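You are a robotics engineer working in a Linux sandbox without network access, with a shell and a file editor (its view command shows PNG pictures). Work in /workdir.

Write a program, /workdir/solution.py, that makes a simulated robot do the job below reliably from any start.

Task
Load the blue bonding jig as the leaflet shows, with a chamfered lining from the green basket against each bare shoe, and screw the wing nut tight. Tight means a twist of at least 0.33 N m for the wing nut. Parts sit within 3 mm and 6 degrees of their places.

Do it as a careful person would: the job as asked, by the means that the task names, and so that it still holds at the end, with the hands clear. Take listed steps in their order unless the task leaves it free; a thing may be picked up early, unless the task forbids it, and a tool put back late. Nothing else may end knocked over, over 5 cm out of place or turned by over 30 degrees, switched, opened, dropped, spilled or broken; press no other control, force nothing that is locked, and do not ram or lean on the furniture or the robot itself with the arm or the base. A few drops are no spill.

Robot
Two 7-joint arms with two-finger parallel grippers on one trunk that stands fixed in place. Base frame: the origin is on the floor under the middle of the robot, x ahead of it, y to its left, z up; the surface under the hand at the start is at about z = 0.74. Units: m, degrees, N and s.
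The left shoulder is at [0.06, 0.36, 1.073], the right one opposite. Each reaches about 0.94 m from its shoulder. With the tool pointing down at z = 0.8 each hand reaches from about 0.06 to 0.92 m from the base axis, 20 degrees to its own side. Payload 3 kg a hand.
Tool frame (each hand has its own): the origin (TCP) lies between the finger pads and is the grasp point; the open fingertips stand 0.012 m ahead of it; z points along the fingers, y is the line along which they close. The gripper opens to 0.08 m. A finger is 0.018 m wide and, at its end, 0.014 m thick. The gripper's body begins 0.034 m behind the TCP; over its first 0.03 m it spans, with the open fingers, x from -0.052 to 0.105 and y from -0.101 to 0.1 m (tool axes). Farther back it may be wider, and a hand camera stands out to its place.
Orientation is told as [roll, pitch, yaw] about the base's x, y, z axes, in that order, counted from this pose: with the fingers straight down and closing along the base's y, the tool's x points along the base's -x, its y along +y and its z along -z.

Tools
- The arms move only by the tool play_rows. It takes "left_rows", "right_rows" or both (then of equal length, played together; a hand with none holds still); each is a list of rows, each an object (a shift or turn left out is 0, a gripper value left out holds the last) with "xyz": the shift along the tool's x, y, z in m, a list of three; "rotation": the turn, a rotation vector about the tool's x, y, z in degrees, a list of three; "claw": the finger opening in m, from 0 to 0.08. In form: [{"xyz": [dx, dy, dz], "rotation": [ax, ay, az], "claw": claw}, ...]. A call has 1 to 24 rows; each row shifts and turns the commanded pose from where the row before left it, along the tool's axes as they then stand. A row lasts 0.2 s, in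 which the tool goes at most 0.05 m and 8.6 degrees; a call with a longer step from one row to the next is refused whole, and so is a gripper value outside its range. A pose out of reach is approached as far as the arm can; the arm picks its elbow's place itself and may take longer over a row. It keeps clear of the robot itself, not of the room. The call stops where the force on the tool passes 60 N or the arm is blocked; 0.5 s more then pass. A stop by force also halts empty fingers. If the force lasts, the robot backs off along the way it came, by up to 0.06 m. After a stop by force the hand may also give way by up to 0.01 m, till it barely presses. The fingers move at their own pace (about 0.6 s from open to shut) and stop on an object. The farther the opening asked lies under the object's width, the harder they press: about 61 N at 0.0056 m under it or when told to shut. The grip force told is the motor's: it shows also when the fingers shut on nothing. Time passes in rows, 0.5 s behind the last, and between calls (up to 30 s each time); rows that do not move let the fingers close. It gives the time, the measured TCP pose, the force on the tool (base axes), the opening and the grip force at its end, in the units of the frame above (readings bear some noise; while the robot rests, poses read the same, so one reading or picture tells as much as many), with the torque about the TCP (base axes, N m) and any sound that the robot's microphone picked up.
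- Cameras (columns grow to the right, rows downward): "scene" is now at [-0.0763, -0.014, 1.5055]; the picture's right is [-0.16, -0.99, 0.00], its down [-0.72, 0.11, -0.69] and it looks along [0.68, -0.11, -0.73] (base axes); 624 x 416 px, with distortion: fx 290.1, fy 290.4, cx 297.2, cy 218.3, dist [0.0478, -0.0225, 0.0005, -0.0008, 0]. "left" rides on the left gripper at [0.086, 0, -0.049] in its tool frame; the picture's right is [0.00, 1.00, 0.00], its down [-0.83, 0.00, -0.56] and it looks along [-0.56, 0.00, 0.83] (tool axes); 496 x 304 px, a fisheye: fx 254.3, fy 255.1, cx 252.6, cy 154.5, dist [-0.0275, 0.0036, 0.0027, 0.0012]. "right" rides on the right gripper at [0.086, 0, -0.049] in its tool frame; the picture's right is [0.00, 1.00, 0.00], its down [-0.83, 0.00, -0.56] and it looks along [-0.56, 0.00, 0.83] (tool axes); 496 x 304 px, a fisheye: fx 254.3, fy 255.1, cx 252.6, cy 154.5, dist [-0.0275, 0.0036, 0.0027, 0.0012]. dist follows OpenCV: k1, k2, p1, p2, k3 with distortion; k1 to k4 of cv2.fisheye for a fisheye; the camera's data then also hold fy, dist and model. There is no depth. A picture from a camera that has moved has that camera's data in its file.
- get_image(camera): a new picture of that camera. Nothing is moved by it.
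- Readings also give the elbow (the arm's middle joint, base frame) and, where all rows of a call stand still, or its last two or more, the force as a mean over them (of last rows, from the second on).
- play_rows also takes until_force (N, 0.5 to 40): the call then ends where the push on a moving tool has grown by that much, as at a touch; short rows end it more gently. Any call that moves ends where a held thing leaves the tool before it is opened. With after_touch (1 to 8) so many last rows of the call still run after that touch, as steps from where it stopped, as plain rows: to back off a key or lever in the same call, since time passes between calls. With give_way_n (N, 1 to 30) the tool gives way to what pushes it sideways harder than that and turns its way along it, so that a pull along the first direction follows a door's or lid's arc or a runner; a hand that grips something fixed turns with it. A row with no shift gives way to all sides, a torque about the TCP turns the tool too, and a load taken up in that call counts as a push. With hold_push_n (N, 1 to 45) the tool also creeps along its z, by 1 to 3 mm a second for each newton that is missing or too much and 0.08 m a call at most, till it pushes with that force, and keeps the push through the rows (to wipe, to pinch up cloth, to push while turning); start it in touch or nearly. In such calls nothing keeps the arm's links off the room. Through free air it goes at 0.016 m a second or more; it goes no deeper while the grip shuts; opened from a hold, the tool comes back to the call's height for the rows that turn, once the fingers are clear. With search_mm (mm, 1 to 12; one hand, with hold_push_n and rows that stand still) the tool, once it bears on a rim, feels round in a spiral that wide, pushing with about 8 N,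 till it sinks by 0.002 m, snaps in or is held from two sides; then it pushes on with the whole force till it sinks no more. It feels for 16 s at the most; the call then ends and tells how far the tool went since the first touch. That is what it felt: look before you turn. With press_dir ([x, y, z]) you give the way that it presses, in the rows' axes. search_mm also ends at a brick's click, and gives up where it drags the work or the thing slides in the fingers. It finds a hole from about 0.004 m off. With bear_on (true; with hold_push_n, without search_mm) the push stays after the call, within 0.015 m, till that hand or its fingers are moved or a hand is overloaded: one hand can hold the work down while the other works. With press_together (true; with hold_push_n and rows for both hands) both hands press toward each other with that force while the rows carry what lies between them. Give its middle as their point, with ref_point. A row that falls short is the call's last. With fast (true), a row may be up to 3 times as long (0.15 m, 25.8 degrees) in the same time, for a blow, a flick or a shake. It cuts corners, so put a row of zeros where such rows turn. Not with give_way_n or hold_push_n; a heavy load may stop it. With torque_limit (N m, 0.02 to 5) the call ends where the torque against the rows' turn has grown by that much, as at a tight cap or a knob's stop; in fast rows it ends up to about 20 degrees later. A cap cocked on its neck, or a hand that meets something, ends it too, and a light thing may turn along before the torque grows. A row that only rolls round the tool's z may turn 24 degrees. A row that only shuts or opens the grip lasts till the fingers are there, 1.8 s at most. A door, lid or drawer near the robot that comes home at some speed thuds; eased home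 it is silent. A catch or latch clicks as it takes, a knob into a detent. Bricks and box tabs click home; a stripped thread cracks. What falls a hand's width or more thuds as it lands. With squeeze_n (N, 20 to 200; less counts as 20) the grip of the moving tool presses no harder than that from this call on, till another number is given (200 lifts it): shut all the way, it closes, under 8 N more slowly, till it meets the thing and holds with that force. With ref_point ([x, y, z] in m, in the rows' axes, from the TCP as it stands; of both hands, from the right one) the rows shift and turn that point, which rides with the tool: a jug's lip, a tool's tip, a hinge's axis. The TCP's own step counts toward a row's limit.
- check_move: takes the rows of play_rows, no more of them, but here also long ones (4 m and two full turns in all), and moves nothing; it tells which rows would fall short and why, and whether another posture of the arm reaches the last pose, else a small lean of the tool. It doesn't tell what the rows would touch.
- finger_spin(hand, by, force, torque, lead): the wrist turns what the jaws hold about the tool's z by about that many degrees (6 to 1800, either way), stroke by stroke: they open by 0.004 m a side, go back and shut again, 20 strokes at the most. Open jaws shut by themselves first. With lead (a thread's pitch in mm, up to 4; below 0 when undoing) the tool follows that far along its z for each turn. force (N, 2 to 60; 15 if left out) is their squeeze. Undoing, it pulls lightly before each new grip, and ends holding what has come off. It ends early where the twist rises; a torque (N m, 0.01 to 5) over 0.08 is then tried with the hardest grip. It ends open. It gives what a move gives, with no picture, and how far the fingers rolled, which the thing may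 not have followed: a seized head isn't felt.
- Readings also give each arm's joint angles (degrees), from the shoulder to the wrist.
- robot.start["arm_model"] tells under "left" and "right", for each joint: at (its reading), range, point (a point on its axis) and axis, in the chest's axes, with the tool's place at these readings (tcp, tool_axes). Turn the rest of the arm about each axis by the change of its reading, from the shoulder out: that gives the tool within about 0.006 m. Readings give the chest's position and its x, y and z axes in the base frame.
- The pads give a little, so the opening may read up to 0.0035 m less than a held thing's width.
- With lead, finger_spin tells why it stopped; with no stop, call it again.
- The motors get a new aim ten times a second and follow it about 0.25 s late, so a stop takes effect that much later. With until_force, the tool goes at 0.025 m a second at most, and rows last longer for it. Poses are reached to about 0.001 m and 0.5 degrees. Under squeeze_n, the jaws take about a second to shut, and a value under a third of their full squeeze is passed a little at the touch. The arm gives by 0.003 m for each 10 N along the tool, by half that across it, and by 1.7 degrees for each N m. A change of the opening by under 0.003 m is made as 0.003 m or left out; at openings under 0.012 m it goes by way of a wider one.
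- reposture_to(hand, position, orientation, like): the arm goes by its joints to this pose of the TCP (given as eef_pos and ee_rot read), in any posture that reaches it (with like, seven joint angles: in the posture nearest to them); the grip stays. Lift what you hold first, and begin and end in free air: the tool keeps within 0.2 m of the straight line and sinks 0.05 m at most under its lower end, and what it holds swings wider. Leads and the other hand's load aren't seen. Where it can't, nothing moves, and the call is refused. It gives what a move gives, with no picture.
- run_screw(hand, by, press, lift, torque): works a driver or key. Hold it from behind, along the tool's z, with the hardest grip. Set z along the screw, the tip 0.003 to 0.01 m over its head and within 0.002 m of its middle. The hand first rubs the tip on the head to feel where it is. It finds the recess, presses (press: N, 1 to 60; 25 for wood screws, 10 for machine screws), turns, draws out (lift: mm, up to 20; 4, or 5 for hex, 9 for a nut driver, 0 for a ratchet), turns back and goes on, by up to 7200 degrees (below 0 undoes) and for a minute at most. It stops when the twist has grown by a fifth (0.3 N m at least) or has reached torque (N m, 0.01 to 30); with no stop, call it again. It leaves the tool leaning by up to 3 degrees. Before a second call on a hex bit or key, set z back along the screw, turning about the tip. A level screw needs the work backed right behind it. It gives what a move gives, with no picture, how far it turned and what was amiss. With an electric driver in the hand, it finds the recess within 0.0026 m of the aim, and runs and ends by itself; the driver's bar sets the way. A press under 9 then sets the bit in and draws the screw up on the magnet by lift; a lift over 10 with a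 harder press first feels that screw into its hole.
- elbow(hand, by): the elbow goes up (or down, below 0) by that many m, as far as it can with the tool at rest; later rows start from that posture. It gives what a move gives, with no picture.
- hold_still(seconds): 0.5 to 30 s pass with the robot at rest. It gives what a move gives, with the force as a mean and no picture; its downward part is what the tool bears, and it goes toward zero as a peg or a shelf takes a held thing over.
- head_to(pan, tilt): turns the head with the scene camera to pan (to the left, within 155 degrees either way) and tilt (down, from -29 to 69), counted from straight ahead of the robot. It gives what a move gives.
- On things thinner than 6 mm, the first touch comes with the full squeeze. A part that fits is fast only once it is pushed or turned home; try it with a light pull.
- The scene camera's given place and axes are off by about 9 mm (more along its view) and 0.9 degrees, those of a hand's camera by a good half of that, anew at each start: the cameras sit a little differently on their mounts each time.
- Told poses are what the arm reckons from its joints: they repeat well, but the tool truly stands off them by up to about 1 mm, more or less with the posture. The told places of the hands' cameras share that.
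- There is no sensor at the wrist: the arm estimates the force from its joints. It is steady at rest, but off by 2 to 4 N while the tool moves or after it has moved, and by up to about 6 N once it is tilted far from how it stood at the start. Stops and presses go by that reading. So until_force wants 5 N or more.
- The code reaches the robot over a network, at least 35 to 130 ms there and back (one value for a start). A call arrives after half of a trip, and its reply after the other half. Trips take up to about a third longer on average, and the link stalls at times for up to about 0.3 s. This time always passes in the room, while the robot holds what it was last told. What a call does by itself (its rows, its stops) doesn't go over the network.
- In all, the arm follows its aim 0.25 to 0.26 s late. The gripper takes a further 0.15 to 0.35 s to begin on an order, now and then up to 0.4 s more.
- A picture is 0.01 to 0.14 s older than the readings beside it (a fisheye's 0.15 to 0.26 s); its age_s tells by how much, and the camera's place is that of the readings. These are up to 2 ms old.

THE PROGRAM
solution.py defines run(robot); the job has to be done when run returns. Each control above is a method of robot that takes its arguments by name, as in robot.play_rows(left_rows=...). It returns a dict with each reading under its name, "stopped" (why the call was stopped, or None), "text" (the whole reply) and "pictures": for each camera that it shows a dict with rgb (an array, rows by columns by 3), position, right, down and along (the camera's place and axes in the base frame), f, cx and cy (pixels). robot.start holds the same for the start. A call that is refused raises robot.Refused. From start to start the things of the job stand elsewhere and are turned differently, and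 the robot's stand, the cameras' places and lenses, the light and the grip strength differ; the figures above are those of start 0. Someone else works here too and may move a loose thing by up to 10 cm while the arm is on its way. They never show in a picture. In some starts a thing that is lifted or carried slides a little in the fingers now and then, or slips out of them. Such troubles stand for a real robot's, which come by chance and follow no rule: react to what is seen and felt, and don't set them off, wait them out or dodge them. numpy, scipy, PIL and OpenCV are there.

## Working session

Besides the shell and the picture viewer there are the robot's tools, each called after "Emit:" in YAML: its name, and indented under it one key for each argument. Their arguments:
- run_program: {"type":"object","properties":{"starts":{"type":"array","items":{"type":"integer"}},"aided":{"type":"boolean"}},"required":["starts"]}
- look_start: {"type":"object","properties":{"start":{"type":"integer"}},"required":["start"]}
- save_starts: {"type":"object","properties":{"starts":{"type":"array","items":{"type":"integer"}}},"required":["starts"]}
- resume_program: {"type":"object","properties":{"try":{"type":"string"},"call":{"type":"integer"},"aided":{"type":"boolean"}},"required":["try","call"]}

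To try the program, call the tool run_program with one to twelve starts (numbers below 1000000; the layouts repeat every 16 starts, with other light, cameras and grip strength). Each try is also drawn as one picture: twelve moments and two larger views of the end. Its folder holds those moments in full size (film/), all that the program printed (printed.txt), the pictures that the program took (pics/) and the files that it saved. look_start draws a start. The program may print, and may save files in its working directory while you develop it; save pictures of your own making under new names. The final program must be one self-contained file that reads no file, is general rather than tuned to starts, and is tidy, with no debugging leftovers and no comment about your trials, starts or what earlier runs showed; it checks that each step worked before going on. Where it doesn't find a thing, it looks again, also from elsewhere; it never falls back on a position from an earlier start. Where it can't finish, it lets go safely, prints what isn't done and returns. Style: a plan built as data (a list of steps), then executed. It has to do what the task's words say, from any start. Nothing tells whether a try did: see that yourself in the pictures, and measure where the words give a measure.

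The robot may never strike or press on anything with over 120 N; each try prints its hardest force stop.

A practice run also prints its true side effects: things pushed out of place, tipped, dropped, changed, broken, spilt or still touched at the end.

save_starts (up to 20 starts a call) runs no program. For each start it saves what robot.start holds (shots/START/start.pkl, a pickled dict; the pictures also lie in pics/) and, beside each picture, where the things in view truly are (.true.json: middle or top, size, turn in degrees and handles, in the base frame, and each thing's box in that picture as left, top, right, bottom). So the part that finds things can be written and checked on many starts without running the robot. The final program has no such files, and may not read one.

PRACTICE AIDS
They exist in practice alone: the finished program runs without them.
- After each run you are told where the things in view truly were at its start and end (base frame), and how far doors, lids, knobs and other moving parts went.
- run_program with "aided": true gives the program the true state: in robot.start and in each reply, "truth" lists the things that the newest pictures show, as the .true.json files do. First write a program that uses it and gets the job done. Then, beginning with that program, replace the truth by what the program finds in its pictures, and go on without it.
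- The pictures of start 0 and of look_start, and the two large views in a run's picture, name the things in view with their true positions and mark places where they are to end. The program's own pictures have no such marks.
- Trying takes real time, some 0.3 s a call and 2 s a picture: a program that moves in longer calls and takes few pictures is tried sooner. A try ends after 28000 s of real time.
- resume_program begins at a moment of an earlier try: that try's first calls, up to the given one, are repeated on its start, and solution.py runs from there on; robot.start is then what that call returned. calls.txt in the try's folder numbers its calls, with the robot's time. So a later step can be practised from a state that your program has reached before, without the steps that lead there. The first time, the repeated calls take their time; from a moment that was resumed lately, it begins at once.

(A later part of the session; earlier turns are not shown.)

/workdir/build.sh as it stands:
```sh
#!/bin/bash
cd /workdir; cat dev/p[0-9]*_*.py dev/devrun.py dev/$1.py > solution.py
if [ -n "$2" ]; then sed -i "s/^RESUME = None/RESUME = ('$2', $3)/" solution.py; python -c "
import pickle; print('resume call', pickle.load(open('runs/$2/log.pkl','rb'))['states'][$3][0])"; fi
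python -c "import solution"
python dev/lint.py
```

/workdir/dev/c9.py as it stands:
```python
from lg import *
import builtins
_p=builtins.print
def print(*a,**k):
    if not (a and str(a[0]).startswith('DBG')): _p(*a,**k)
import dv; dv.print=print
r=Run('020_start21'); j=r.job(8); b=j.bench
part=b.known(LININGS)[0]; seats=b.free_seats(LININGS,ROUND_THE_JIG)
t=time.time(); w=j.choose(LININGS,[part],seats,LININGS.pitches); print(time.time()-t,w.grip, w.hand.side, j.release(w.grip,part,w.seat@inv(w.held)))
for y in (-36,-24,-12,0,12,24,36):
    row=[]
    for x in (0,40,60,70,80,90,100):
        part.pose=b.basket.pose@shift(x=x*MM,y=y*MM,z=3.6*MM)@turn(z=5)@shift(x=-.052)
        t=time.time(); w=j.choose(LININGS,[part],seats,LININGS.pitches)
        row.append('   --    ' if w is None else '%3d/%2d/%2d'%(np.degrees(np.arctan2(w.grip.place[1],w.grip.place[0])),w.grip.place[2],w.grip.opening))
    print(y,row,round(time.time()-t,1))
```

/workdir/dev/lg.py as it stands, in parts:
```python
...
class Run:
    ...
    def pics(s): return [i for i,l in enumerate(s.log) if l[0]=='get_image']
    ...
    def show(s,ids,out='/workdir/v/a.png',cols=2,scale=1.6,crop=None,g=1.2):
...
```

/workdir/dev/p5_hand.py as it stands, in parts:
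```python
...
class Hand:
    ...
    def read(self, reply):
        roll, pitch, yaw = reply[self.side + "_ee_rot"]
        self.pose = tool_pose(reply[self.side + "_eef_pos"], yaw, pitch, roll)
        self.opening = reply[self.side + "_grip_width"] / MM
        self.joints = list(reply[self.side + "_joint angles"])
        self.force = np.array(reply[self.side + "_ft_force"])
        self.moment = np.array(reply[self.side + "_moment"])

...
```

```bash
cd /workdir; cat dev/p7_bench.py; cat dev/lg.py dev/cs.py
```

```text
# ---------------------------------------------------------------- what is known of the bench

TABLE_GUESS, BASKET_HEIGHT, SURE, GOOD, FAIR = 0.74, 76.0, 1.45, 1.17, 0.92
RIM_INSIDE, RIM_OUTSIDE = (0.137, 0.090), (0.149, 0.102)
BASKET_WALLS = MM * np.vstack(
    [np.c_[wall, np.full(len(wall), z)] for z in (10, 25, 40, 55, 66, 76)
     for wall in [np.vstack(rounded(116 + z * 0.32, 70 + z * 0.3, 25))[::7]]]
    + [np.c_[rim, np.full(len(rim), z)] for z in (66, 76) for rim in [np.vstack(rounded(147, 100, 28))[::7]]])


def level(pose):
    return shift(*pose[:3, 3]) @ turn(z=heading(pose))


def misfit(kind, pose, wanted):
    """How far a part is from a pose: the distance of its middle (mm) and the angle (degrees) that matters."""
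    off = inv(wanted) @ pose
    angle = np.hypot(lean(off), wrap(heading(off), kind.period) if kind.period else 0)
    return np.linalg.norm(carry(off, kind.shape.middle) - kind.shape.middle) / MM, angle


class Bench:
    """The jig, the table, the parts on both, and the other things that the hands must keep off."""

    def __init__(self):
        self.jig, self.table, self.basket, self.rest = None, TABLE_GUESS, None, None
        self.boards, self.loose, self.placed = [], [], []
        self.ground = []            # places that are known to be on the table
        self.tilted = []            # the poses other than upright at which the part in work has been set down
        self.astray = None          # a part that has left its known place, where it was last seen or felt

    # ------------------------------------------------------------ room

    def set_jig(self, pose):
        self.jig, self.table = level(pose), pose[2, 3] - (PLATE_THICK + 0.4) * MM

    def from_stud(self, points):
        return np.linalg.norm(points[..., :2] - self.jig[:2, 3], axis=-1)

    def bodies(self, without=None):
        """What may hide a thing from a camera."""
        return [(JIG, self.jig)] + [part.body for part in self.placed + self.loose if part is not without]

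    def clouds(self, without=None, margin=0.0):
        """What a hand must keep off, each with its margin; the jig with its load comes last."""
        clouds = [(board, 12.0) for board in self.boards]
        if self.basket:
            clouds.append((carry(self.basket.pose, BASKET_WALLS), 4.0))
        if self.rest is not None:
            clouds.append((carry(self.rest, REST.cloud), 0.7))
        clouds += [(p.cloud, 1.5) for p in self.loose if p is not without]
        work = [carry(self.jig, JIG.cloud)] + [p.cloud for p in self.placed if p is not without]
        return [(points, max(least, margin)) for points, least in clouds + [(np.vstack(work), 0.7)]]

    def table_cost(self, tool, boxes):
        """What it costs to have the hand this low; infinite where it comes too close to the table."""
        body = (lowest(tool, BODY_BOXES) - self.table) / MM
        return 0.1 * max(45 - body, 0) if body > 8 and lowest(tool, boxes) > self.table + MM else np.inf

    def in_basket(self, points, half=(0.122, 0.076)):
        return np.all(np.abs(carry(inv(self.basket.pose), points)[..., :2]) < half, -1)

    def screened(self, points, eye):
        """The share of the points that the basket's wall hides from an eye."""
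        heights = points[..., 2:]
        at_rim = points + (eye - points) * np.clip((self.table + BASKET_HEIGHT * MM - heights) / (eye[2] - heights), 0, 1)
        return np.mean(np.where(self.in_basket(points), ~self.in_basket(at_rim, RIM_INSIDE), self.in_basket(at_rim, RIM_OUTSIDE)))

    def behind_boards(self, point):
        return any(cKDTree(board[:, :2]).query(point[:2])[0] < 0.02 or
                   np.cross(board[-1] - board[0], point - board[0])[2] > 0 for board in
                   (b[b[:, 2] < self.table + MM] for b in self.boards))

    def spots_round(self, place):
        """Spots on the table to look at, those nearest to a place first."""
        spots = np.r_[place[:2], self.table] + grid(450, 450, 0, step=150)
        return [spot for spot in sorted(spots, key=lambda spot: np.linalg.norm(spot - place) + 0.1 * self.from_stud(spot))
                if self.from_stud(spot) < 0.55 and not self.behind_boards(spot)]

    def free_seats(self, kind, seats):
        """The seats that hold no part of this kind yet, those next to the basket first."""
        seats = [self.jig @ seat for seat in seats]
        seats = [seat for seat in seats if all(misfit(kind, p.pose, seat)[0] > 15 for p in self.placed if p.kind is kind)]
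        return sorted(seats, key=lambda seat: np.linalg.norm(carry(seat, kind.shape.middle) - self.basket.middle))

    def free_places(self, part):
        """Lists of poses at which a part could be set down, well inside the table and clear of other things."""
        kind, hollows = part.kind, [carry(self.basket.pose, grid(100, 60, 0, step=20)), *(p.middle for p in self.known(RINGS))]
        taken = cKDTree(np.vstack([points for points, _ in self.clouds(without=part)] + hollows)[:, :2])
        ground = np.vstack([*self.ground, carry(self.jig, JIG.points), carry(self.basket.pose, BASKET_WALLS)])
        hull = cv2.convexHull(ground[:, :2].astype(np.float32))
        spots = np.r_[self.jig[:2, 3], self.table] + grid(240, 240, 0, step=15)
        inland = np.array([cv2.pointPolygonTest(hull, tuple(spot[:2]), True) for spot in spots])
        room = taken.query(spots[:, :2])[0] - np.linalg.norm(kind.shape.points - kind.shape.middle, axis=1).max()
        merit = np.minimum(room, 0.06) + 0.6 * np.minimum(inland, 0.05) - 0.2 * self.from_stud(spots)
        merit[(room < 0.008) | (inland < -0.01) | (self.from_stud(spots) > 0.24)] = -np.inf
        best = []
        while len(best) < 3 and np.isfinite(merit.max()):
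            best.append(spots[merit.argmax()])
            merit[np.linalg.norm(spots - best[-1], axis=1) < 0.09] = -np.inf
        for tilt, spot in itertools.product([UPRIGHT, *kind.tilts], best):
            poses = [shift(*spot) @ kind.lying(turned) for turned in kind.headings(tilt, 30)]
            yield [pose for pose in poses if abs(pose[0, 2]) < 0.6 and not any(np.allclose(pose[:3, :3], used[:3, :3]) for used in self.tilted)]

    # ------------------------------------------------------------ parts that lie about

    def known(self, kind):
        if kind is BASKETS:
            return [self.basket] if self.basket.quality else []
        return [part for part in self.loose if part.kind is kind]

    def lose(self, part):
        self.loose.remove(part)
        self.astray = replace(part)

    def can_lie(self, part):
        """Whether a part touches the table, the jig or another part, without being sunk into the first two."""
        cloud = part.cloud
        over_table = cloud[:, 2].min() - self.table
        if over_table < -5 * MM or np.mean(JIG.holds(carry(inv(self.jig), cloud + 4 * MM * UP))) > 0.04:
            return False
        return over_table < 6 * MM or cKDTree(np.vstack([points for points, _ in self.clouds()])).query(cloud)[0].min() < 6 * MM

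    def judge(self, view, part, match, others):
        """The quality of a part's fit, which is 0 if too little shows or its hue is wrong."""
        kind = part.kind
        thing, ground = colours(view, *part.body, others)
        standing_out = np.dot(kind.tint, thing - ground)
        too_pale = kind.hues != GREY and standing_out < 0.25 * any(kind.tint)
        if match.count < 0.35 * len(kind.shape.points) or not has_hue(thing, kind.hues) or too_pale:
            return 0.0
        outline = best_shift([view], kind.shape, [part.pose], np.zeros((1, 3)), others)[0]
        return match.support() + outline + 0.5 * np.clip(standing_out, 0, 1)

    def fit(self, views, guess, others, reaches):
        """Fit a part in some views, also trying the poses that it is easily mistaken for."""
        kind, shape = guess.kind, guess.kind.shape
        support = lambda pose: np.mean([Match(v, v.pose, shape, pose, [*others, *v.fingers], 2.0).support() for v in views])
        pose, matches = refine_in_all(views, *guess.body, others, guess.freedom, reaches)
        if kind.lookalikes and (first := support(pose)) > 0.4:
            other = max((pose @ change for change in kind.lookalikes), key=support)
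            if support(other) > first + 0.02 * (kind is SHOES):
                pose, matches = refine_in_all(views, shape, other, others, guess.freedom, (2, 1.5))
        part = replace(guess, pose=pose)
        part.quality = np.mean(sorted(self.judge(view, part, match, others) for view, match in zip(views, matches))[-2:])
        return part

    def examine(self, view, guess, span, others):
        """Fit a part within span (mm) of a guess."""
        turns = (0, -6, 6, -12, 12) if guess.kind.period and guess.kind is not BASKETS else (0,)
        pose = best_shift([view], guess.kind.shape, [about(guess.middle, turn(z=a)) @ guess.pose for a in turns],
                          grid(span, span, 0, step=span / 8), others)[1]
        return self.fit([view], replace(guess, pose=pose), others, (3, 2, 1.5))

    def notice(self, view, kind):
        """Add the parts of this kind that a view shows standing on the table or in the basket."""
        centre = view.pose[:3, 3] + view.pose[:3, 2] * (self.table - view.pose[2, 3]) / view.pose[2, 2]
        area = Map(centre, 0.27, 0.004 if kind is BASKETS else 0.0015)
        yaws = np.arange(0, kind.period, {LININGS: 7.5, SHOES: 7.5, BASKETS: 3}.get(kind, 15)) if kind.period else [0]
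        for floor in kind.floors:
            for pose in scan(view, area, kind.shape, kind.tint, self.table + floor * MM, yaws,
                             {LININGS: 7, SHOES: 5, BASKETS: 1}.get(kind, 3)):
                guess = Part(kind, pose)
                if kind is LININGS and not self.in_basket(guess.middle):
                    continue
                part = self.examine(view, guess, 12, [])
                if part.quality > GOOD and np.linalg.norm(part.middle - view.pose[:3, 3]) < 0.42:
                    self.add(part)
                    if kind is WASHERS and floor and part in self.loose and self.see_rest(view, part):
                        return

    def notice_fallen(self, views, spot):
        """Add the part that has gone astray if the views show it near a spot, whichever way up and whatever on."""
        kind, others, found = self.astray.kind, self.bodies(), []
        space, quality = Space(views, spot, others, kind.hues), lambda part: part.quality

        def try_at(pose):
            part = self.fit(views, Part(kind, pose, tumbled=True), others, (4, 3, 2, 1.5))
            if all(np.linalg.norm(part.middle - p.middle) > 0.012 for p in self.placed + self.loose if p.kind is kind):
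                found.append(part)

        for leanings in ([UPRIGHT], *([turn(*polar(angle, way)) for way in range(0, 360, 60)] for angle in (18, 38))):
            first = len(found)
            for tilt in (UPRIGHT, *kind.rests):
                poses = [kind.lying(turned) for leaning in leanings for turned in kind.headings(leaning @ tilt, 10)]
                places = [place for pose in poses for place in space.best_places(kind.shape, pose, 4 if len(poses) == 1 else 1)]
                for _, pose in sorted(places, key=lambda place: -place[0])[:4]:
                    try_at(pose)
            for part in sorted(found[first:], key=quality)[-2:]:
                if 0.5 < part.quality < SURE:
                    try_at(best_turn(views, *part.body, (12, 8, 8, 5, 5, 3), grid(3, 3, 3, step=1.5), others))
            part = max(filter(self.can_lie, found), key=quality, default=None)
            print("DBG fallen", *(f"{p.quality:.2f} {(p.middle / MM).round()} {lean(p.pose):.0f}{'' if self.can_lie(p) else '!'};" for p in sorted(found, key=lambda p: -p.quality)[:3]))
            if part and part.quality > SURE:
                break
        if part and part.quality > GOOD:
            if np.ptp(part.cloud[:, 2]) < np.ptp(kind.shape.cloud[:, 2]) + 2 * MM and part.cloud[:, 2].min() < self.table + 2 * MM and lean(part.pose) < 4:
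                part = Part(kind, shift(*part.pose[:2, 3], self.table) @ turn(z=heading(part.pose)), part.quality)
            self.add(part)

    def add(self, part):
        """Keep a sighting, unless a better one or the loaded jig has its place."""
        if part.kind is BASKETS:
            self.basket = part
            return
        rivals = [other for other in self.loose
                  if max(other.overlap(part), part.overlap(other)) > (0.5 if part.tumbled or other.tumbled else 0.2)]
        rank = lambda p: p.quality + (p.kind is CONES)
        on_plate = np.abs(carry(inv(self.jig), part.middle)[:2]).max() < PLATE * MM
        if all(rank(other) < rank(part) for other in rivals) and (part.tumbled or not on_plate):
            self.loose = [other for other in self.loose if other not in rivals] + [part]
            self.ground.append(part.middle)
            if self.astray and self.astray.kind is part.kind and all(other.kind is not part.kind for other in rivals):
                self.astray = None

    def see_rest(self, view, washer):
        """Fit the rest under a washer; returns whether it is there."""
        others = [washer.body]
        poses = [shift(*washer.pose[:2, 3], self.table) @ turn(z=yaw) for yaw in range(0, 180, 6)]
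        pose = best_shift([view], REST, poses, grid(4, 4, 0, step=2), others, blur=1.5)[1]
        pose, match = refine(view, REST, pose, others, [2, 2, 0.4, 0.01, 0.01, 3])
        if match.support() > 0.55:
            self.rest = pose
        return match.support() > 0.55

    def look_again(self, view, part):
        """Bring a part's pose up to date; returns whether it is still there."""
        kind = part.kind
        seen = self.examine(view, part, 10, self.bodies(without=part))
        print("DBG again", kind.name, round(seen.quality, 2), as_six(inv(part.pose) @ seen.pose))
        if seen.quality < FAIR:
            self.lose(part)
            return False
        part.pose, part.quality = seen.pose, seen.quality
        if kind is WASHERS:
            self.see_rest(view, part)
        for other in self.loose:
            if other is not part and np.linalg.norm(other.middle - part.middle) < 0.05:
                seen = self.examine(view, other, 6, self.bodies(without=other))
                other.pose = seen.pose if seen.quality > GOOD else other.pose
        return True

    def look_closely(self, view, part):
        """Fit a part once more, just before the grip; returns whether it is still there, as far as can be seen."""
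        if self.screened(part.cloud, view.pose[:3, 3]) > 0.25:
            return True
        pose, match = refine(view, *part.body, self.bodies(without=part), np.minimum(part.freedom, 1), (7, 5, 3, 2, 1.5))
        print("DBG close", round(match.support(), 2), match.count, as_six(inv(part.pose) @ pose))
        if match.support() > 0.5:
            part.pose = pose
        return match.support() > 0.4

    # ------------------------------------------------------------ parts in the hand and on the jig

    def jig_in(self, view, others):
        """The jig as this view has it, which takes up the arm's error at this pose."""
        others = [part.body for part in self.placed + self.loose] + others
        pose, match = refine(view, JIG, self.jig, others, [1.0, 1.0, 0.5, 0.15, 0.15, 0.3], (4, 3, 2, 1.5))
        return pose if match.count > 150 and match.support() > 0.45 else self.jig

    def held_in(self, view, kind, grip):
        """The pose in the tool of a part that may have slid or turned in its grip; None if it is not seen there."""
        shape, tool, others = kind.shape, view.tool, self.bodies()
        pad, gripped = tool @ shift(z=8 * MM), tool @ inv(grip.pose)
        slid = lambda x, pose: pad @ nudge(x) @ inv(pad) @ pose

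        def fitted(start, doubt):
            x, (match,) = fit_edges(lambda x: [(view, view.pose, shape, slid(x, start), others + view.fingers)],
                                    [0.7, 0.4, 0.7, 1.5, 2.0, 1.5], (4, 3, 2, 1.5))
            sideways = as_six(inv(pad) @ slid(x, start) @ inv(gripped) @ pad)[0]
            print("DBG held", round(match.support(), 2), match.count, as_six(inv(pad) @ slid(x, start) @ inv(gripped) @ pad))
            return match.support() - doubt * (1 + abs(sideways)), slid(x, start)

        overhang = carry(inv(grip.pose), shape.middle)[1]
        sags = np.sign(overhang) * np.arange(0, 19, 2) if abs(overhang) > 0.03 else [0]
        fits = [fitted(gripped, 0)]
        for twist in (0, 4, -4, 8, -8):
            poses = [slid([0, 0, 0, sag, swing, twist], gripped) for sag in sags for swing in (0, -3, 3, -6, 6, -10, 10, -18, 18)]
            pose = best_shift([view], shape, poses, (grid(2, 1, 4) + 3 * MM * UP) @ tool[:3, :3].T, others)[1]
            fits.append(fitted(pose, 0.05))
            if max(support for support, _ in fits) > 0.76:
                break
            fits.append(fitted(best_turn([view], shape, pose, (4, 3, 2, 1), grid(1, 1, 1) @ tool[:3, :3].T, others), 0.05))
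        support, pose = max(fits, key=lambda fit: fit[0])
        return inv(tool) @ pose if support > 0.4 else None

    def seated_in(self, view, kind, seat):
        """The part near a seat as a view shows it, and how far it is from that seat."""
        others = self.bodies()
        if kind is NUTS:
            turned = best_shift([view], NUT, [seat @ turn(z=a) for a in range(0, 180, 4)], grid(2, 2, 2), others, blur=1.5)[1]
            seat = seat @ turn(z=heading(inv(seat) @ turned))
        error = level(self.jig_in(view, [(kind.shape, seat)])) @ inv(self.jig)
        view.pose = inv(error) @ view.pose
        fits = []
        for start in (seat, best_shift([view], kind.shape, [seat], grid(4, 4, 6) + 5 * MM * UP, others)[1]):
            pose, match = refine(view, kind.shape, start, others, [1.5, 1.5, 1.5, 2, 2, 2 if kind.period else 0.01], (4, 3, 2, 1.5))
            fits.append(Part(kind, pose, match.support(), tumbled=True))
        part = max(fits, key=lambda fit: fit.quality + 0.03 * (fit is fits[0]))
        return part, misfit(kind, part.pose, seat)
from dv import *
exec(open('/workdir/dev/devrun.py').read()); del print
class Fake:
    def __init__(s,start): s.start=start
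class Run:
    def __init__(s,name):
        s.name=name
        d=pickle.load(open(glob.glob(f'/workdir/runs/{name}/log.pkl')[0],'rb')); s.log,s.states=d['log'],d['states']
        s.start=unstrip(s.log[0][2])
    def job(s,step=None):
        j=Job(Fake(s.start)); load_state(j,s.states[max(s.states) if step is None else step][1]); return j
    def pics(s): return [i for i,l in enumerate(s.log) if l[0]=='get_image']
    def view(s,i,step=None):
        j=s.job(step); side=s.log[i][1]['camera']; r=unstrip(s.log[i][2])
        if side=='scene': return View(r['pictures'][side])
        h=[h for h in j.hands if h.side==side][0]
        k=i
        while side+'_grip_width' not in s.log[k][2]: k-=1
        h.read(s.log[k][2])
        class R:
            def get_image(self,camera): return r
        h.robot=R(); return h.look()
    def show(s,ids,out='/workdir/v/a.png',cols=2,scale=1.6,crop=None,g=1.2):
        ims=[]
        for i in ids:
            p=list(unstrip(s.log[i][2])['pictures'].values())[0]['rgb'][:,:,::-1]
            if s.log[i][1].get('camera')!='scene': p=p[::-1,::-1]
            else: p=cv2.resize(p,(496,304))
            if crop: p=p[crop[1]:crop[3],crop[0]:crop[2]]
            p=cv2.resize(gain(p,g),None,fx=scale,fy=scale,interpolation=cv2.INTER_CUBIC); cv2.putText(p,str(i),(4,18),0,0.6,(0,255,255),2); ims.append(p)
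        mont(ims,out,cols,1,False)
exec(open('/workdir/dev/c9.py').read().split("r=Run(")[0])
K={k.name:k for k in (SHOES,RINGS,LININGS,CONES,WASHERS,NUTS,BASKETS)}
def mkview(rec):
    p=dict(rec['pic']); p['rgb']=cv2.imdecode(p['rgb'],-1); v=View(p,rec['mount']); v.tool=rec['tool']; v.i=rec['i']
    v.fingers=[(FINGER,v.tool@turn(z=s)@shift(y=rec['opening']*MM/2)) for s in (0,180)]; return v
def mkbench(s):
    class J: bench=Bench(); hands=[]
    load_state(J,s); return J.bench
def cases(what,pat='*'):
    for f in sorted(glob.glob(f'/workdir/dev/cases/{pat}.pkl')):
        for c in pickle.load(open(f,'rb'))[what]: yield f.split('/')[-1][:-4],c
```

```bash
cd /workdir; ./build.sh t3; ls runs | tail -8; grep -v "^   \[" runs/032_start41/dbg.txt | tail -45 | cut -c1-200
```

```text
unused {'WING'}
031_start39
031_start41
031_start43
031_start46
032_start39
032_start41
032_start43
032_start46
DBG held 0.83 465 [-0.87  0.08  0.46 -0.12 -0.13  0.  ]
DBG held 0.87 467 [-1.24  0.07  0.74  0.02 -0.44 -0.03]
DBG line up [ 0.18 -0.56 -0.11 -0.01  0.03 -0.05] [-0.23  0.47 -0.   -0.02 -0.23 -0.29]
DBG lowered 0.3 -0.07084376834842754 [-0.3  0.6 -1.6]
DBG seated spreader cone 0.8 [ 0.11 -0.68  0.22  0.23  0.25  0.  ] 0.7824701998598801 0.3417643541213681
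== step 10 put the washer on the cone call 449 cpu 195
DBG choose 2.2 right [ 0.    0.   -3.16] 44 lean 0 0 8 8
DBG again washer 1.73 [ 0.99  3.09 -0.16 -0.   -0.   -0.  ]
DBG close 0.95 245 [-0.14 -0.01 -0.29 -0.   -0.   -0.  ]
DBG grasp off [ 0.05 -0.2  -0.02  0.1  -0.    0.  ] 0.0
DBG width 28.6
DBG DROP washer at [-95.03  12.47  86.91] lean 12
Trouble: the washer slipped from the fingers.
DBG unwound [-14.2, -20.8, 16.6, 135.4, 6.3, 64.5, -1.2]
DBG fallen 1.48 [ 411. -404.  743.] 4; 0.98 [ 498. -365.  770.] 3; 0.85 [ 499. -368.  770.] 14;
Trouble: no hand can bring the washer to its seat.
DBG fallen 1.47 [ 411. -404.  742.] 4; 0.31 [ 467. -457.  759.] 2; 0.00 [ 465. -332.  743.] 0!;
DBG choose 5.2 right [0.  0.  2.1] 44 lean 4 0 4 0
DBG again washer 1.33 [-0.58 -0.47  0.68  2.19  5.58 -0.  ]
Trouble: no hand can bring the washer to its seat.
DBG fallen 1.53 [ 411. -404.  742.] 6; 0.80 [ 493. -416.  771.] 3; 0.80 [ 484. -391.  772.] 0;
DBG choose 7.7 right [0.  0.  2.1] 44 lean 6 0 6 0
DBG again washer 1.64 [ 0.93  0.96 -0.71 -1.79  7.5  -0.02]
Trouble: no hand can bring the washer to its seat.
DBG fallen 1.48 [ 411. -404.  743.] 4; 0.82 [ 485. -390.  771.] 1; 0.00 [ 466. -455.  759.] 1;
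DBG choose 10.1 right [0.  0.  2.1] 44 lean 4 0 4 0
DBG again washer 1.37 [-0.67 -1.6  -0.59  1.62  3.94 -0.01]
Trouble: no hand can bring the washer to its seat.
DBG fallen 1.48 [ 411. -404.  743.] 5; 1.03 [ 488. -390.  770.] 17; 0.82 [ 483. -391.  771.] 3;
DBG choose 10.2 right [0.  0.  2.1] 44 lean 5 0 5 0
DBG again washer 1.38 [ 0.97  0.    0.14 -1.24  4.27  0.01]
DBG choose 11.0 right [0.   0.   2.94] 44 lean 10 0 6 8
DBG again washer 1.52 [ 0.15  1.53 -1.08 -0.92  4.22 -0.01]
Trouble: no hand can bring the washer to its seat.
DBG fallen 1.62 [ 412. -404.  743.] 15; 1.43 [ 411. -404.  742.] 3; 0.00 [ 467. -455.  759.] 1;
Trouble: no hand can bring the washer to its seat.
DBG fallen 1.51 [ 411. -404.  742.] 6; 0.00 [ 496. -390.  764.] 0; 0.00 [ 465. -331.  744.] 0!;
DBG choose 12.9 right [0.   0.   2.94] 44 lean 6 0 2 8
DBG again washer 1.39 [ 0.65  0.31 -0.36  0.01  5.23 -0.01]
Trouble: no hand can bring the washer to its seat.
DBG fallen 1.65 [ 412. -404.  743.] 16; 1.43 [ 411. -404.  742.] 4; 0.27 [ 467. -456.  759.] 2;
Trouble: no hand can bring the washer to its seat.
DBG fallen 1.46 [ 411. -404.  742.] 3; 0.37 [ 467. -455.  760.] 1; 0.00 [ 465. -332.  744.] 0!;
Trouble: no hand can bring the washer to its seat.
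NOT DONE put the washer on the cone
```

```bash
cd /workdir/dev; export OMP_NUM_THREADS=1 OPENBLAS_NUM_THREADS=1; cat p1_geom.py p2_models.py
```

```text
import itertools
from contextlib import suppress
from dataclasses import dataclass, replace
from functools import cache

import cv2
import numpy as np
from scipy.ndimage import maximum_filter, uniform_filter1d
from scipy.optimize import least_squares
from scipy.spatial import cKDTree
from scipy.spatial.transform import Rotation

MM = 0.001
UP, UPRIGHT = np.array([0.0, 0.0, 1.0]), np.eye(4)


# ---------------------------------------------------------------- poses (4 x 4 matrices)

def shift(x=0.0, y=0.0, z=0.0):
    pose = np.eye(4)
    pose[:3, 3] = x, y, z
    return pose


def turn(x=0.0, y=0.0, z=0.0):
    """A turn by a rotation vector in degrees."""
    pose = np.eye(4)
    pose[:3, :3] = Rotation.from_rotvec([x, y, z], degrees=True).as_matrix()
    return pose


def nudge(six):
    """A shift (mm) followed by a turn (degrees)."""
    return shift(*np.multiply(six[:3], MM)) @ turn(*six[3:])


def as_six(pose):
    return np.r_[pose[:3, 3] / MM, Rotation.from_matrix(pose[:3, :3]).as_rotvec(degrees=True)]


def inv(pose):
    out = np.eye(4)
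    out[:3, :3] = pose[:3, :3].T
    out[:3, 3] = -pose[:3, :3].T @ pose[:3, 3]
    return out


def about(point, motion):
    """A motion given in the base's axes, made about a point."""
    return shift(*point) @ motion @ shift(*-np.asarray(point))


def carry(pose, points):
    return np.asarray(points, float) @ pose[:3, :3].T + pose[:3, 3]


def heading(pose):
    return np.degrees(np.arctan2(pose[1, 0], pose[0, 0]))


def lean(pose):
    """The angle between a pose's z and the vertical."""
    return np.degrees(np.arccos(np.clip(pose[2, 2], -1, 1)))


def wrap(angle, period=360.0):
    return (angle + period / 2) % period - period / 2


def polar(radius, angle):
    angle = np.radians(angle)
    return np.stack([radius * np.cos(angle), radius * np.sin(angle)], -1)


# ---------------------------------------------------------------- solids (dimensions in mm)

EDGE_STEP = 0.8


def along(start, end):
    """Evenly spaced points on a straight edge, and their tangents."""
    start, end = np.asarray(start, float), np.asarray(end, float)
    length = np.linalg.norm(end - start)
    count = max(2, int(length / EDGE_STEP))
    part = (np.arange(count)[:, None] + 0.5) / count
    return start + part * (end - start), np.tile((end - start) / length, (count, 1))


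def arc(radius, first=0.0, last=360.0, centre=(0.0, 0.0)):
    count = max(8, int(np.radians(abs(last - first)) * radius / EDGE_STEP))
    return polar(radius, np.linspace(first, last, count + 1)) + centre


def line(start, end):
    count = max(2, int(np.linalg.norm(np.subtract(end, start)) / EDGE_STEP))
    return np.linspace(start, end, count + 1)


def at_height(curve, height):
    """A flat curve as an edge at a height: its points and tangents."""
    tangents = np.gradient(curve, axis=0)
    tangents /= np.linalg.norm(tangents, axis=1)[:, None]
    return np.c_[curve, np.full(len(curve), height)], np.c_[tangents, np.zeros(len(curve))]


class Region:
    """A flat area with a quick inside test; it is a little lean, so that no edge hides itself."""
    CELL = 0.1

    def __init__(self, outlines):
        self.origin = np.min(outlines[0], 0) - 1.0
        size = ((np.max(outlines[0], 0) + 1.0 - self.origin) / self.CELL).astype(int)
        cells = np.zeros(size[::-1], np.uint8)
        cv2.fillPoly(cells, [np.round((o - self.origin) / self.CELL).astype(np.int32) for o in outlines], 1)
        self.cells = cv2.erode(cells, cv2.getStructuringElement(cv2.MORPH_ELLIPSE, (7, 7))) > 0

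    def holds(self, u, v):
        col = np.clip((u - self.origin[0]) / self.CELL + 0.5, 0, self.cells.shape[1] - 1).astype(int)
        row = np.clip((v - self.origin[1]) / self.CELL + 0.5, 0, self.cells.shape[0] - 1).astype(int)
        return self.cells[row, col]


class Prism:
    """A closed chain of curves drawn out along z, with holes given as chains."""

    def __init__(self, chain, low, high, holes=(), place=np.eye(4)):
        self.chain, self.low, self.high, self.place = chain, low, high, place
        self.holes = [np.vstack([curve[:-1] for curve in hole]) for hole in holes]
        self.region = Region([np.vstack(chain)] + self.holes)

    def holds(self, points):
        x, y, z = np.moveaxis(points, -1, 0)
        return self.region.holds(x, y) & (z > self.low + 0.25) & (z < self.high - 0.25)

    def edges(self, eye):
        found = [at_height(c, z) for z in (self.high, self.low) for c in self.chain + self.holes]
        for curve in self.chain:
            step, ray = np.diff(curve, axis=0), curve[:-1] - eye[:2]
            facing = np.sign(step[:, 0] * ray[:, 1] - step[:, 1] * ray[:, 0])
            for corner in [curve[0], *curve[1:-1][facing[1:] * facing[:-1] < 0]]:
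                found.append(along([*corner, self.low], [*corner, self.high]))
        return found


class Lathe:
    """A closed profile of (radius, height) turned about z."""

    def __init__(self, profile, place=np.eye(4)):
        self.profile, self.place = np.array(profile, float), place
        self.region = Region([np.where(self.profile[:, :1] > 0, self.profile, self.profile - [2, 0])])

    def holds(self, points):
        return self.region.holds(np.hypot(points[..., 0], points[..., 1]), points[..., 2])

    def edges(self, eye):
        found = [at_height(arc(r), z) for r, z in self.profile if r > 0]
        bearing, away = np.degrees(np.arctan2(eye[1], eye[0])), np.hypot(*eye[:2])
        for (r0, z0), (r1, z1) in zip(self.profile, self.profile[1:]):
            if min(r0, r1) > 0 and abs(z1 - z0) > 3:
                at_eye = r0 + (r1 - r0) * (eye[2] - z0) / (z1 - z0)
                if abs(at_eye) < away:
                    spread = np.degrees(np.arccos(at_eye / away))
                    for side in (bearing - spread, bearing + spread):
                        found.append(along([*polar(r0, side), z0], [*polar(r1, side), z1]))
        return found


class Shape:
    """Solids and painted lines that make up one thing; points go in and out in metres."""

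    def __init__(self, solids, marks=()):
        self.solids, self.marks = solids, list(marks)
        self.points = self.edges(np.array([0.3, 0.2, 0.5]))[0]
        self.box = np.array([self.points.min(0) - MM, self.points.max(0) + MM])
        self.middle = self.box.mean(0)
        cells = np.stack(np.meshgrid(*(np.arange(a, b, 2.5 * MM) for a, b in self.box.T)), -1).reshape(-1, 3)
        cells = cells[self.holds(cells)]
        skin = [~self.holds(cells + 2.5 * MM * way) for way in np.vstack([np.eye(3), -np.eye(3)])]
        self.cloud = np.vstack([self.points[::2], cells[np.any(skin, 0)][::3]])

    def holds(self, points):
        inside = np.all((points > self.box[0]) & (points < self.box[1]), -1)
        near = points[inside] / MM
        inside[inside] = np.any([s.holds(carry(inv(s.place), near)) for s in self.solids], 0)
        return inside

    def edges(self, eye):
        """Points on the creases and outlines seen from eye, their tangents, and each one's curve."""
        found = list(self.marks)
        for solid in self.solids:
            found += [(carry(solid.place, p), t @ solid.place[:3, :3].T)
                      for p, t in solid.edges(carry(inv(solid.place), eye / MM))]
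        curve = np.concatenate([np.full(len(p), i) for i, (p, _) in enumerate(found)])
        return np.vstack([p for p, _ in found]) * MM, np.vstack([t for _, t in found]), curve


def polygon(corners):
    return [line(a, b) for a, b in zip(corners, [*corners[1:], corners[0]])]


def block(x, y, z, place=np.eye(4)):
    return Prism(polygon([(x[0], y[0]), (x[1], y[0]), (x[1], y[1]), (x[0], y[1])]), *z, place=place)


def sector(inner, outer, half):
    return [arc(outer, -half, half), line(polar(outer, half), polar(inner, half)),
            arc(inner, half, -half), line(polar(inner, -half), polar(outer, -half))]


def rounded(half_x, half_y, radius):
    """The chain round a rectangle with round corners."""
    corners = [arc(radius, 90 * i, 90 * i + 90, (sx * (half_x - radius), sy * (half_y - radius)))
               for i, (sx, sy) in enumerate([(1, 1), (-1, 1), (-1, -1), (1, -1)])]
    return [c for a, b in zip(corners, corners[1:] + corners[:1]) for c in (a, line(a[-1], b[0]))]


def peg(radius, height, taper, tip, at=(0.0, 0.0)):
    return Lathe([(0, 0), (radius, 0), (radius, height - taper), (tip, height), (0, height)], shift(*at))


# ---------------------------------------------------------------- the things of the job

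PLATE, PLATE_THICK, STUD_HEIGHT, SHOE_HEIGHT = 74.0, 13.0, 51.2, 19.5
STATIONS = (60.0, 180.0, 300.0)
PIN_CIRCLE, BUSH_ANGLE, HOLE_ANGLE = 38.25, -40.0, 30.0

JIG = Shape(
    [block((-PLATE, PLATE), (-PLATE, PLATE), (-PLATE_THICK, 0)), peg(4.9, STUD_HEIGHT, 1.2, 3.9)]
    + [peg(3.77, 16.1, 3.0, 2.5, polar(PIN_CIRCLE, a + BUSH_ANGLE)) for a in STATIONS]
    + [peg(3.7, 12.3, 2.5, 2.5, polar(PIN_CIRCLE, a + HOLE_ANGLE)) for a in STATIONS]
    + [Prism(sector(49.7, 54.1, 22.8), 0, 4.8, place=turn(z=a - 60)) for a in STATIONS]
    + [Prism(sector(49.8, 53.1, 21.3), 4.8, 8.0, place=turn(z=a - 60)) for a in STATIONS]
    + [Lathe([(0, 0), (5.2, 0), (5.2, 3.2), (0, 3.2)], shift(x, y)) for x in (-65, 65) for y in (-65, 65)])
BUSH, HOLE = polar(PIN_CIRCLE, BUSH_ANGLE), polar(PIN_CIRCLE, HOLE_ANGLE)
SHOE = Shape([Prism(sector(26.0, 48.6, 51.5), 0, SHOE_HEIGHT, [[arc(4.25, centre=BUSH)], [arc(4.42, centre=HOLE)]])],
             [at_height(arc(6.06, centre=BUSH), SHOE_HEIGHT)])
RING = Shape([Lathe([(54.7, 0), (60.4, 0), (60.4, 13.5), (55.1, 13.5)])])
LINING = Shape([Prism([arc(54.2, -29.3, 29.3), line(polar(54.2, 29.3), polar(51.8, 34.6)),
                       line(polar(51.8, 34.6), polar(50, 34.6)), arc(50, 34.6, -34.6),
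                       line(polar(50, -34.6), polar(51.8, -34.6)), line(polar(51.8, -34.6), polar(54.2, -29.3))], 0, 19.2)])
CONE = Shape([Lathe([(5.4, 0), (19.8, 0), (25.0, 13.0), (28.7, 13.0), (28.7, 16.0), (14.9, 17.0), (14.9, 25.9),
                     (5.4, 25.9)])])
WASHER = Shape([Lathe([(5.4, 0), (14.9, 0), (14.9, 3.5), (5.4, 3.5)])])
WING = polygon([(9, 1.4), (17, 4.1), (24.3, 13), (24.3, 19), (21.5, 22.2), (16.6, 22.2), (9, 11)])
NUT = Shape([Lathe([(5.2, 0), (10.3, 0), (10.3, 10.3), (5.2, 10.3)])]
            + [Prism(WING, -1.9, 1.9, place=turn(z=a) @ turn(x=90)) for a in (0, 180)])
REST = Shape([block((-21.6, 21.6), (-21.8, 21.8), (0, 3.2)), block((-21.6, 21.6), (-7.2, 7.2), (3.2, 11.5))])
BASKET = Shape([Prism(rounded(145.7, 98.9, 35), 71, 75, [rounded(140, 93.2, 29)])])

FINGER = Shape([Prism(polygon([(-0.4, 10.4), (-0.4, -4.8), (7.65, -4.8), (18.3, -21.6), (12.1, -21.6), (12.1, -36),
                               (25.9, -36), (25.9, -20.85), (13.8, -3.0), (13.8, 10.4)]), -8.45, 8.45,
                      place=turn(z=90) @ turn(x=90))],
               [along((x, 8.9, -4.8), (x, 8.9, 10.4)) for x in (-8.45, 8.45)])
```

```bash
cd /workdir/dev; export OMP_NUM_THREADS=1 OPENBLAS_NUM_THREADS=1; cat p5_hand.py; cat > c40.py <<'E'
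exec(open('cs.py').read())
ims=[]
for n in ('032_start39','032_start41','032_start46'):
    r=Run(n); p=r.pics()[-3:]; r.show(p,cols=3,scale=1.25); ims.append(cv2.imread('/workdir/v/a.png'))
cv2.imwrite('/workdir/v/a.png',np.vstack(ims))
E
python c40.py
```

```text
# ---------------------------------------------------------------- the hands

DOWN = turn(y=180)
FINGERTIP, OPEN = 12.0, 80.0
FINGER_BOXES = np.array([[(-9, 0, -4), (9, 14, 12)], [(-10, 6, -13), (10, 21, -4)], [(-10.5, 11, -36), (10.5, 26, -13)]])
BODY_BOXES = MM * np.array([[(-19, -102, -116), (19, 102, -34)], [(-31, -80, -105), (31, 80, -70)],
                            [(-53, -18, -82), (-28, 18, -44)], [(72, -14, -84), (110, 14, -49)],
                            [(25, -6, -98), (80, 6, -68)], [(-50, -50, -280), (50, 90, -105)]])
STRIDE, LOADED_STRIDE, NEAR_STRIDE, CREEP, SWING = 40.0, 25.0, 10.0, 1.7, 8.0
TOUCH, FIRM_TOUCH = 8.0, 12.0
UPPER_ARM, FOREARM, FOREARM_CRANK, WRIST_OFFSET, HAND_LENGTH = 0.327, 0.393, 12.0, 0.088, 0.207


class Trouble(Exception):
    """An attempt that has to be given up and made anew."""


class Hopeless(Trouble):
    """A trouble that no new attempt will mend."""


def tool_pose(point, yaw, pitch=0.0, roll=0.0):
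    return shift(*point) @ turn(z=yaw) @ turn(y=pitch) @ turn(x=roll) @ DOWN


def raised(pose, by):
    return shift(z=by * MM) @ pose


def yaw_and_tilt(pose):
    """A tool's orientation as a heading and a tilt (rotation vector) from pointing down at that heading."""
    level = pose @ DOWN
    yaw = np.degrees(np.arctan2(level[1, 0] - level[0, 1], level[0, 0] + level[1, 1]))
    return yaw, as_six(turn(z=-yaw) @ level)[3:]


def hand_boxes(opening, narrowest=None):
    """Boxes (tool frame) round the hand, with the room that its fingers sweep between two openings."""
    finger = FINGER_BOXES + np.array([[0, opening if narrowest is None else narrowest, 0], [0, opening, 0]]) / 2
    return np.concatenate([finger * MM, np.sort(finger * [MM, -MM, MM], 1), BODY_BOXES])


def lowest(pose, boxes):
    """The height of the boxes' lowest corner."""
    return pose[2, 3] + (boxes * pose[2, :3]).min(1).sum(1).min()


def gap(pose, boxes, points):
    """The least distance (mm, 40 at most) from the points to the boxes."""
    points = carry(inv(pose), points)
    points = points[np.all((points > boxes.min((0, 1)) - 0.04) & (points < boxes.max((0, 1)) + 0.04), 1)]
    beyond = np.maximum(np.maximum(boxes[:, :1] - points, points - boxes[:, 1:]), 0)
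    return np.sqrt(np.einsum("bpk,bpk->bp", beyond, beyond).min(initial=0.04 ** 2)) / MM


def crowding(pose, boxes, clouds):
    """How close the boxes come to the clouds (points, margin); infinite inside a margin."""
    cost = 0.0
    for points, margin in clouds:
        spare = gap(pose, boxes, points) / margin - 1
        if spare < 0:
            return np.inf
        cost += 2 * np.exp(-1.5 * spare)
    return cost


def cheapest(options, extra):
    """Of the options (cost, item) the one that costs least together with extra(item); (inf, None) if none does."""
    best = np.inf, None
    for cost, item in sorted(options, key=lambda option: option[0]):
        if cost >= best[0]:
            break
        cost += extra(item)
        if cost < best[0]:
            best = cost, item
    return best


class Hand:
    """One arm: its readings, the pose it was last told to take (aim), its camera and its moves."""

    def __init__(self, robot, side):
        self.robot, self.side, self.sign = robot, side, 1 if side == "left" else -1
        start = robot.start
        self.shoulder = np.add(start["chest position"], start["arm_model"][side]["point"][1])
        self.ranges = np.array(start["arm_model"][side]["range"])
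        self.read(start)
        self.aim = self.pose
        self.camera = inv(self.pose) @ View(start["pictures"][side]).told
        self.mount, self.calibrated = np.eye(4), False
        self.park = tool_pose((0.30, 0.66 * self.sign, 1.08), 50 * self.sign)
        self.home, self.home_joints = tool_pose((0.5, 0.33 * self.sign, 1.1), 0), self.joints

    def read(self, reply):
        roll, pitch, yaw = reply[self.side + "_ee_rot"]
        self.pose = tool_pose(reply[self.side + "_eef_pos"], yaw, pitch, roll)
        self.opening = reply[self.side + "_grip_width"] / MM
        self.joints = list(reply[self.side + "_joint angles"])
        self.force = np.array(reply[self.side + "_ft_force"])
        self.moment = np.array(reply[self.side + "_moment"])

    def posture(self, pose):
        """The distance from the shoulder to the wrist, and the angle by which the hand bends down from the forearm."""
        axis = pose[:3, 2]
        flange = pose[:3, 3] - HAND_LENGTH * axis - self.shoulder
        stretch = np.hypot(flange @ axis, np.linalg.norm(flange - (flange @ axis) * axis) - WRIST_OFFSET)
        away = np.linalg.norm(flange[:2])
        outward = np.arctan2(axis[:2] @ flange[:2] / away, -axis[2])
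        to_wrist = np.arctan2(away - WRIST_OFFSET * np.cos(outward), WRIST_OFFSET * np.sin(outward) - flange[2])
        at_wrist = np.arccos(min((FOREARM ** 2 - UPPER_ARM ** 2 + stretch ** 2) / (2 * FOREARM * stretch), 1))
        return stretch, np.degrees(to_wrist - at_wrist - outward) - FOREARM_CRANK

    def bearing(self, point):
        return np.degrees(np.arctan2(point[1] - self.shoulder[1], point[0] - self.shoulder[0]))

    def twist(self, pose):
        """The tool's heading against the arm's, counted from the middle of the wrist's range."""
        return wrap(yaw_and_tilt(pose)[0] - self.bearing(pose[:3, 3] - HAND_LENGTH * pose[:3, 2]) + 55 * self.sign)

    def strain(self, pose, slack=0.0):
        """How awkward a pose is for this arm; infinite out of its reach or far from pointing down."""
        if pose[2, 2] > -0.55 + 0.01 * slack:
            return np.inf
        (stretch, bend), twist, across = self.posture(pose), abs(self.twist(pose)), -self.sign * self.bearing(pose[:3, 3])
        if max(225 - stretch / MM, stretch / MM - 708, twist - 170, 2 * (across - 60), -24 - bend) > slack:
            return np.inf
        return (50 * max(stretch - 0.66, 0.28 - stretch, 0) + 0.15 * max(twist - 145, 0) + 0.004 * twist
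                + 0.1 * max(across - 45, 0) + 0.12 * max(10 - bend, 0))

    def wound_up(self):
        """Whether the arm has left its usual posture or has a joint at its end."""
        shoulder = self.joints[0] + self.sign * self.bearing(self.pose[:3, 3])
        return (max(abs(shoulder) - 20, abs(self.joints[2]), abs(self.joints[4]) - 15) > 80
                or np.abs(self.ranges.T - self.joints).min() < 1.5)

    def reposture(self):
        self.read(self.robot.reposture_to(hand=self.side, position=self.home[:3, 3].tolist(), orientation=[0, 0, 0],
                                          like=self.home_joints))
        self.aim = self.pose

    def path(self, start, goal, stride):
        """The poses, one a row, from start to goal; the heading goes round the way that the wrist allows."""
        (yaw, tilt), (end_yaw, end_tilt) = yaw_and_tilt(start), yaw_and_tilt(goal)
        swing, way = wrap(end_yaw - yaw), goal[:3, 3] - start[:3, 3]
        if abs(swing) > 10 or np.linalg.norm(way[:2]) > 0.05:
            free = self.twist(goal) - self.twist(start) + self.bearing(goal[:3, 3]) - self.bearing(start[:3, 3])
            swing += 360 * round((free - swing) / 360)
        count = int(max(np.linalg.norm(way) / (stride * MM), (abs(swing) + np.linalg.norm(end_tilt - tilt)) / SWING)) + 1
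        return [shift(*(start[:3, 3] + part * way)) @ turn(z=yaw + part * swing)
                @ turn(*(tilt + part * (end_tilt - tilt))) @ DOWN for part in np.arange(1, count + 1) / count]

    def play(self, poses, opening=None, **options):
        """Play the poses as rows; returns why they were stopped, or None."""
        for first in range(0, len(poses), 24):
            rows = []
            for pose in poses[first:first + 24]:
                step, self.aim = as_six(inv(self.aim) @ pose), pose
                rows.append({"xyz": (step[:3] * MM).tolist(), "rotation": step[3:].tolist()})
                if opening is not None:
                    rows[-1]["claw"] = float(np.clip(opening, 0, OPEN) * MM)
            reply = self.robot.play_rows(**{self.side + "_rows": rows}, **options)
            self.read(reply)
            if reply["stopped"]:
                self.aim = self.pose
                return reply["stopped"]
        off = as_six(inv(self.aim) @ self.pose)
        if np.linalg.norm(off[:3]) > 8 or np.linalg.norm(off[3:]) > 4:
            self.aim = self.pose
            return "the arm fell short"
        return None

    def move(self, *goals, stride=STRIDE, opening=None):
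        """Go through free air by straight lines, coming to rest at each goal; the aim is kept from drifting off."""
        poses = [self.aim]
        for goal in goals:
            if np.abs(as_six(inv(poses[-1]) @ goal)).max() > 0.05:
                poses += self.path(poses[-1], goal, stride) + [goal]
        stopped = self.play(poses[1:] or poses, opening)
        if stopped:
            raise Trouble(f"the {self.side} arm was held up: {stopped}")
        if len(poses) > 5:
            self.aim = self.aim @ nudge(0.6 * as_six(inv(self.aim) @ self.pose))

    def trim(self, goal, within=0.35):
        """Go to a goal close by, and take up what the arm's dead band leaves."""
        for gain in (1.0, 0.8, 0.8):
            off = as_six(inv(self.pose) @ goal)
            if np.hypot(*off[:2]) < within and abs(off[2]) < 2 * within and np.abs(off[3:]).max() < 1.2 * within:
                return
            self.move(self.aim @ nudge(gain * off), stride=NEAR_STRIDE)

    def lower(self, by, until=TOUCH):
        """Creep straight down; returns how much of the way (mm) is left where something was touched."""
        start, end = self.aim, self.pose[2, 3] - by * MM
        stopped = self.play(self.path(start, raised(start, -by), CREEP), until_force=until)
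        if stopped and "row's line" in stopped:
            self.aim = raised(start, (self.pose[2, 3] - start[2, 3]) / MM)
        return (self.pose[2, 3] - end) / MM if stopped else 0.0

    def roll(self, by, step=23.0, lead=0.0, **options):
        """Turn clockwise about the fingers' axis, advancing by lead (mm) for each full turn."""
        angles = np.linspace(0, by, int(abs(by) / step) + 2)[1:]
        return self.play([self.aim @ shift(z=lead * MM * a / 360) @ turn(z=a) for a in angles], **options)

    def grip(self, opening, **options):
        self.play([self.aim], opening, **options)

    def look(self):
        view = View(self.robot.get_image(camera=self.side)["pictures"][self.side], self.mount)
        view.tool = view.told @ inv(self.camera)
        view.fingers = [(FINGER, view.tool @ turn(z=side) @ shift(y=self.opening * MM / 2)) for side in (0, 180)]
        return view

    def looking_at(self, target, distance, yaw, pitch):
        """The tool's pose with the target straight before its camera."""
        pose = tool_pose((0, 0, 0), yaw, pitch)
        return shift(*(target - carry(pose @ self.camera @ self.mount, (0, 0, distance)))) @ pose
```

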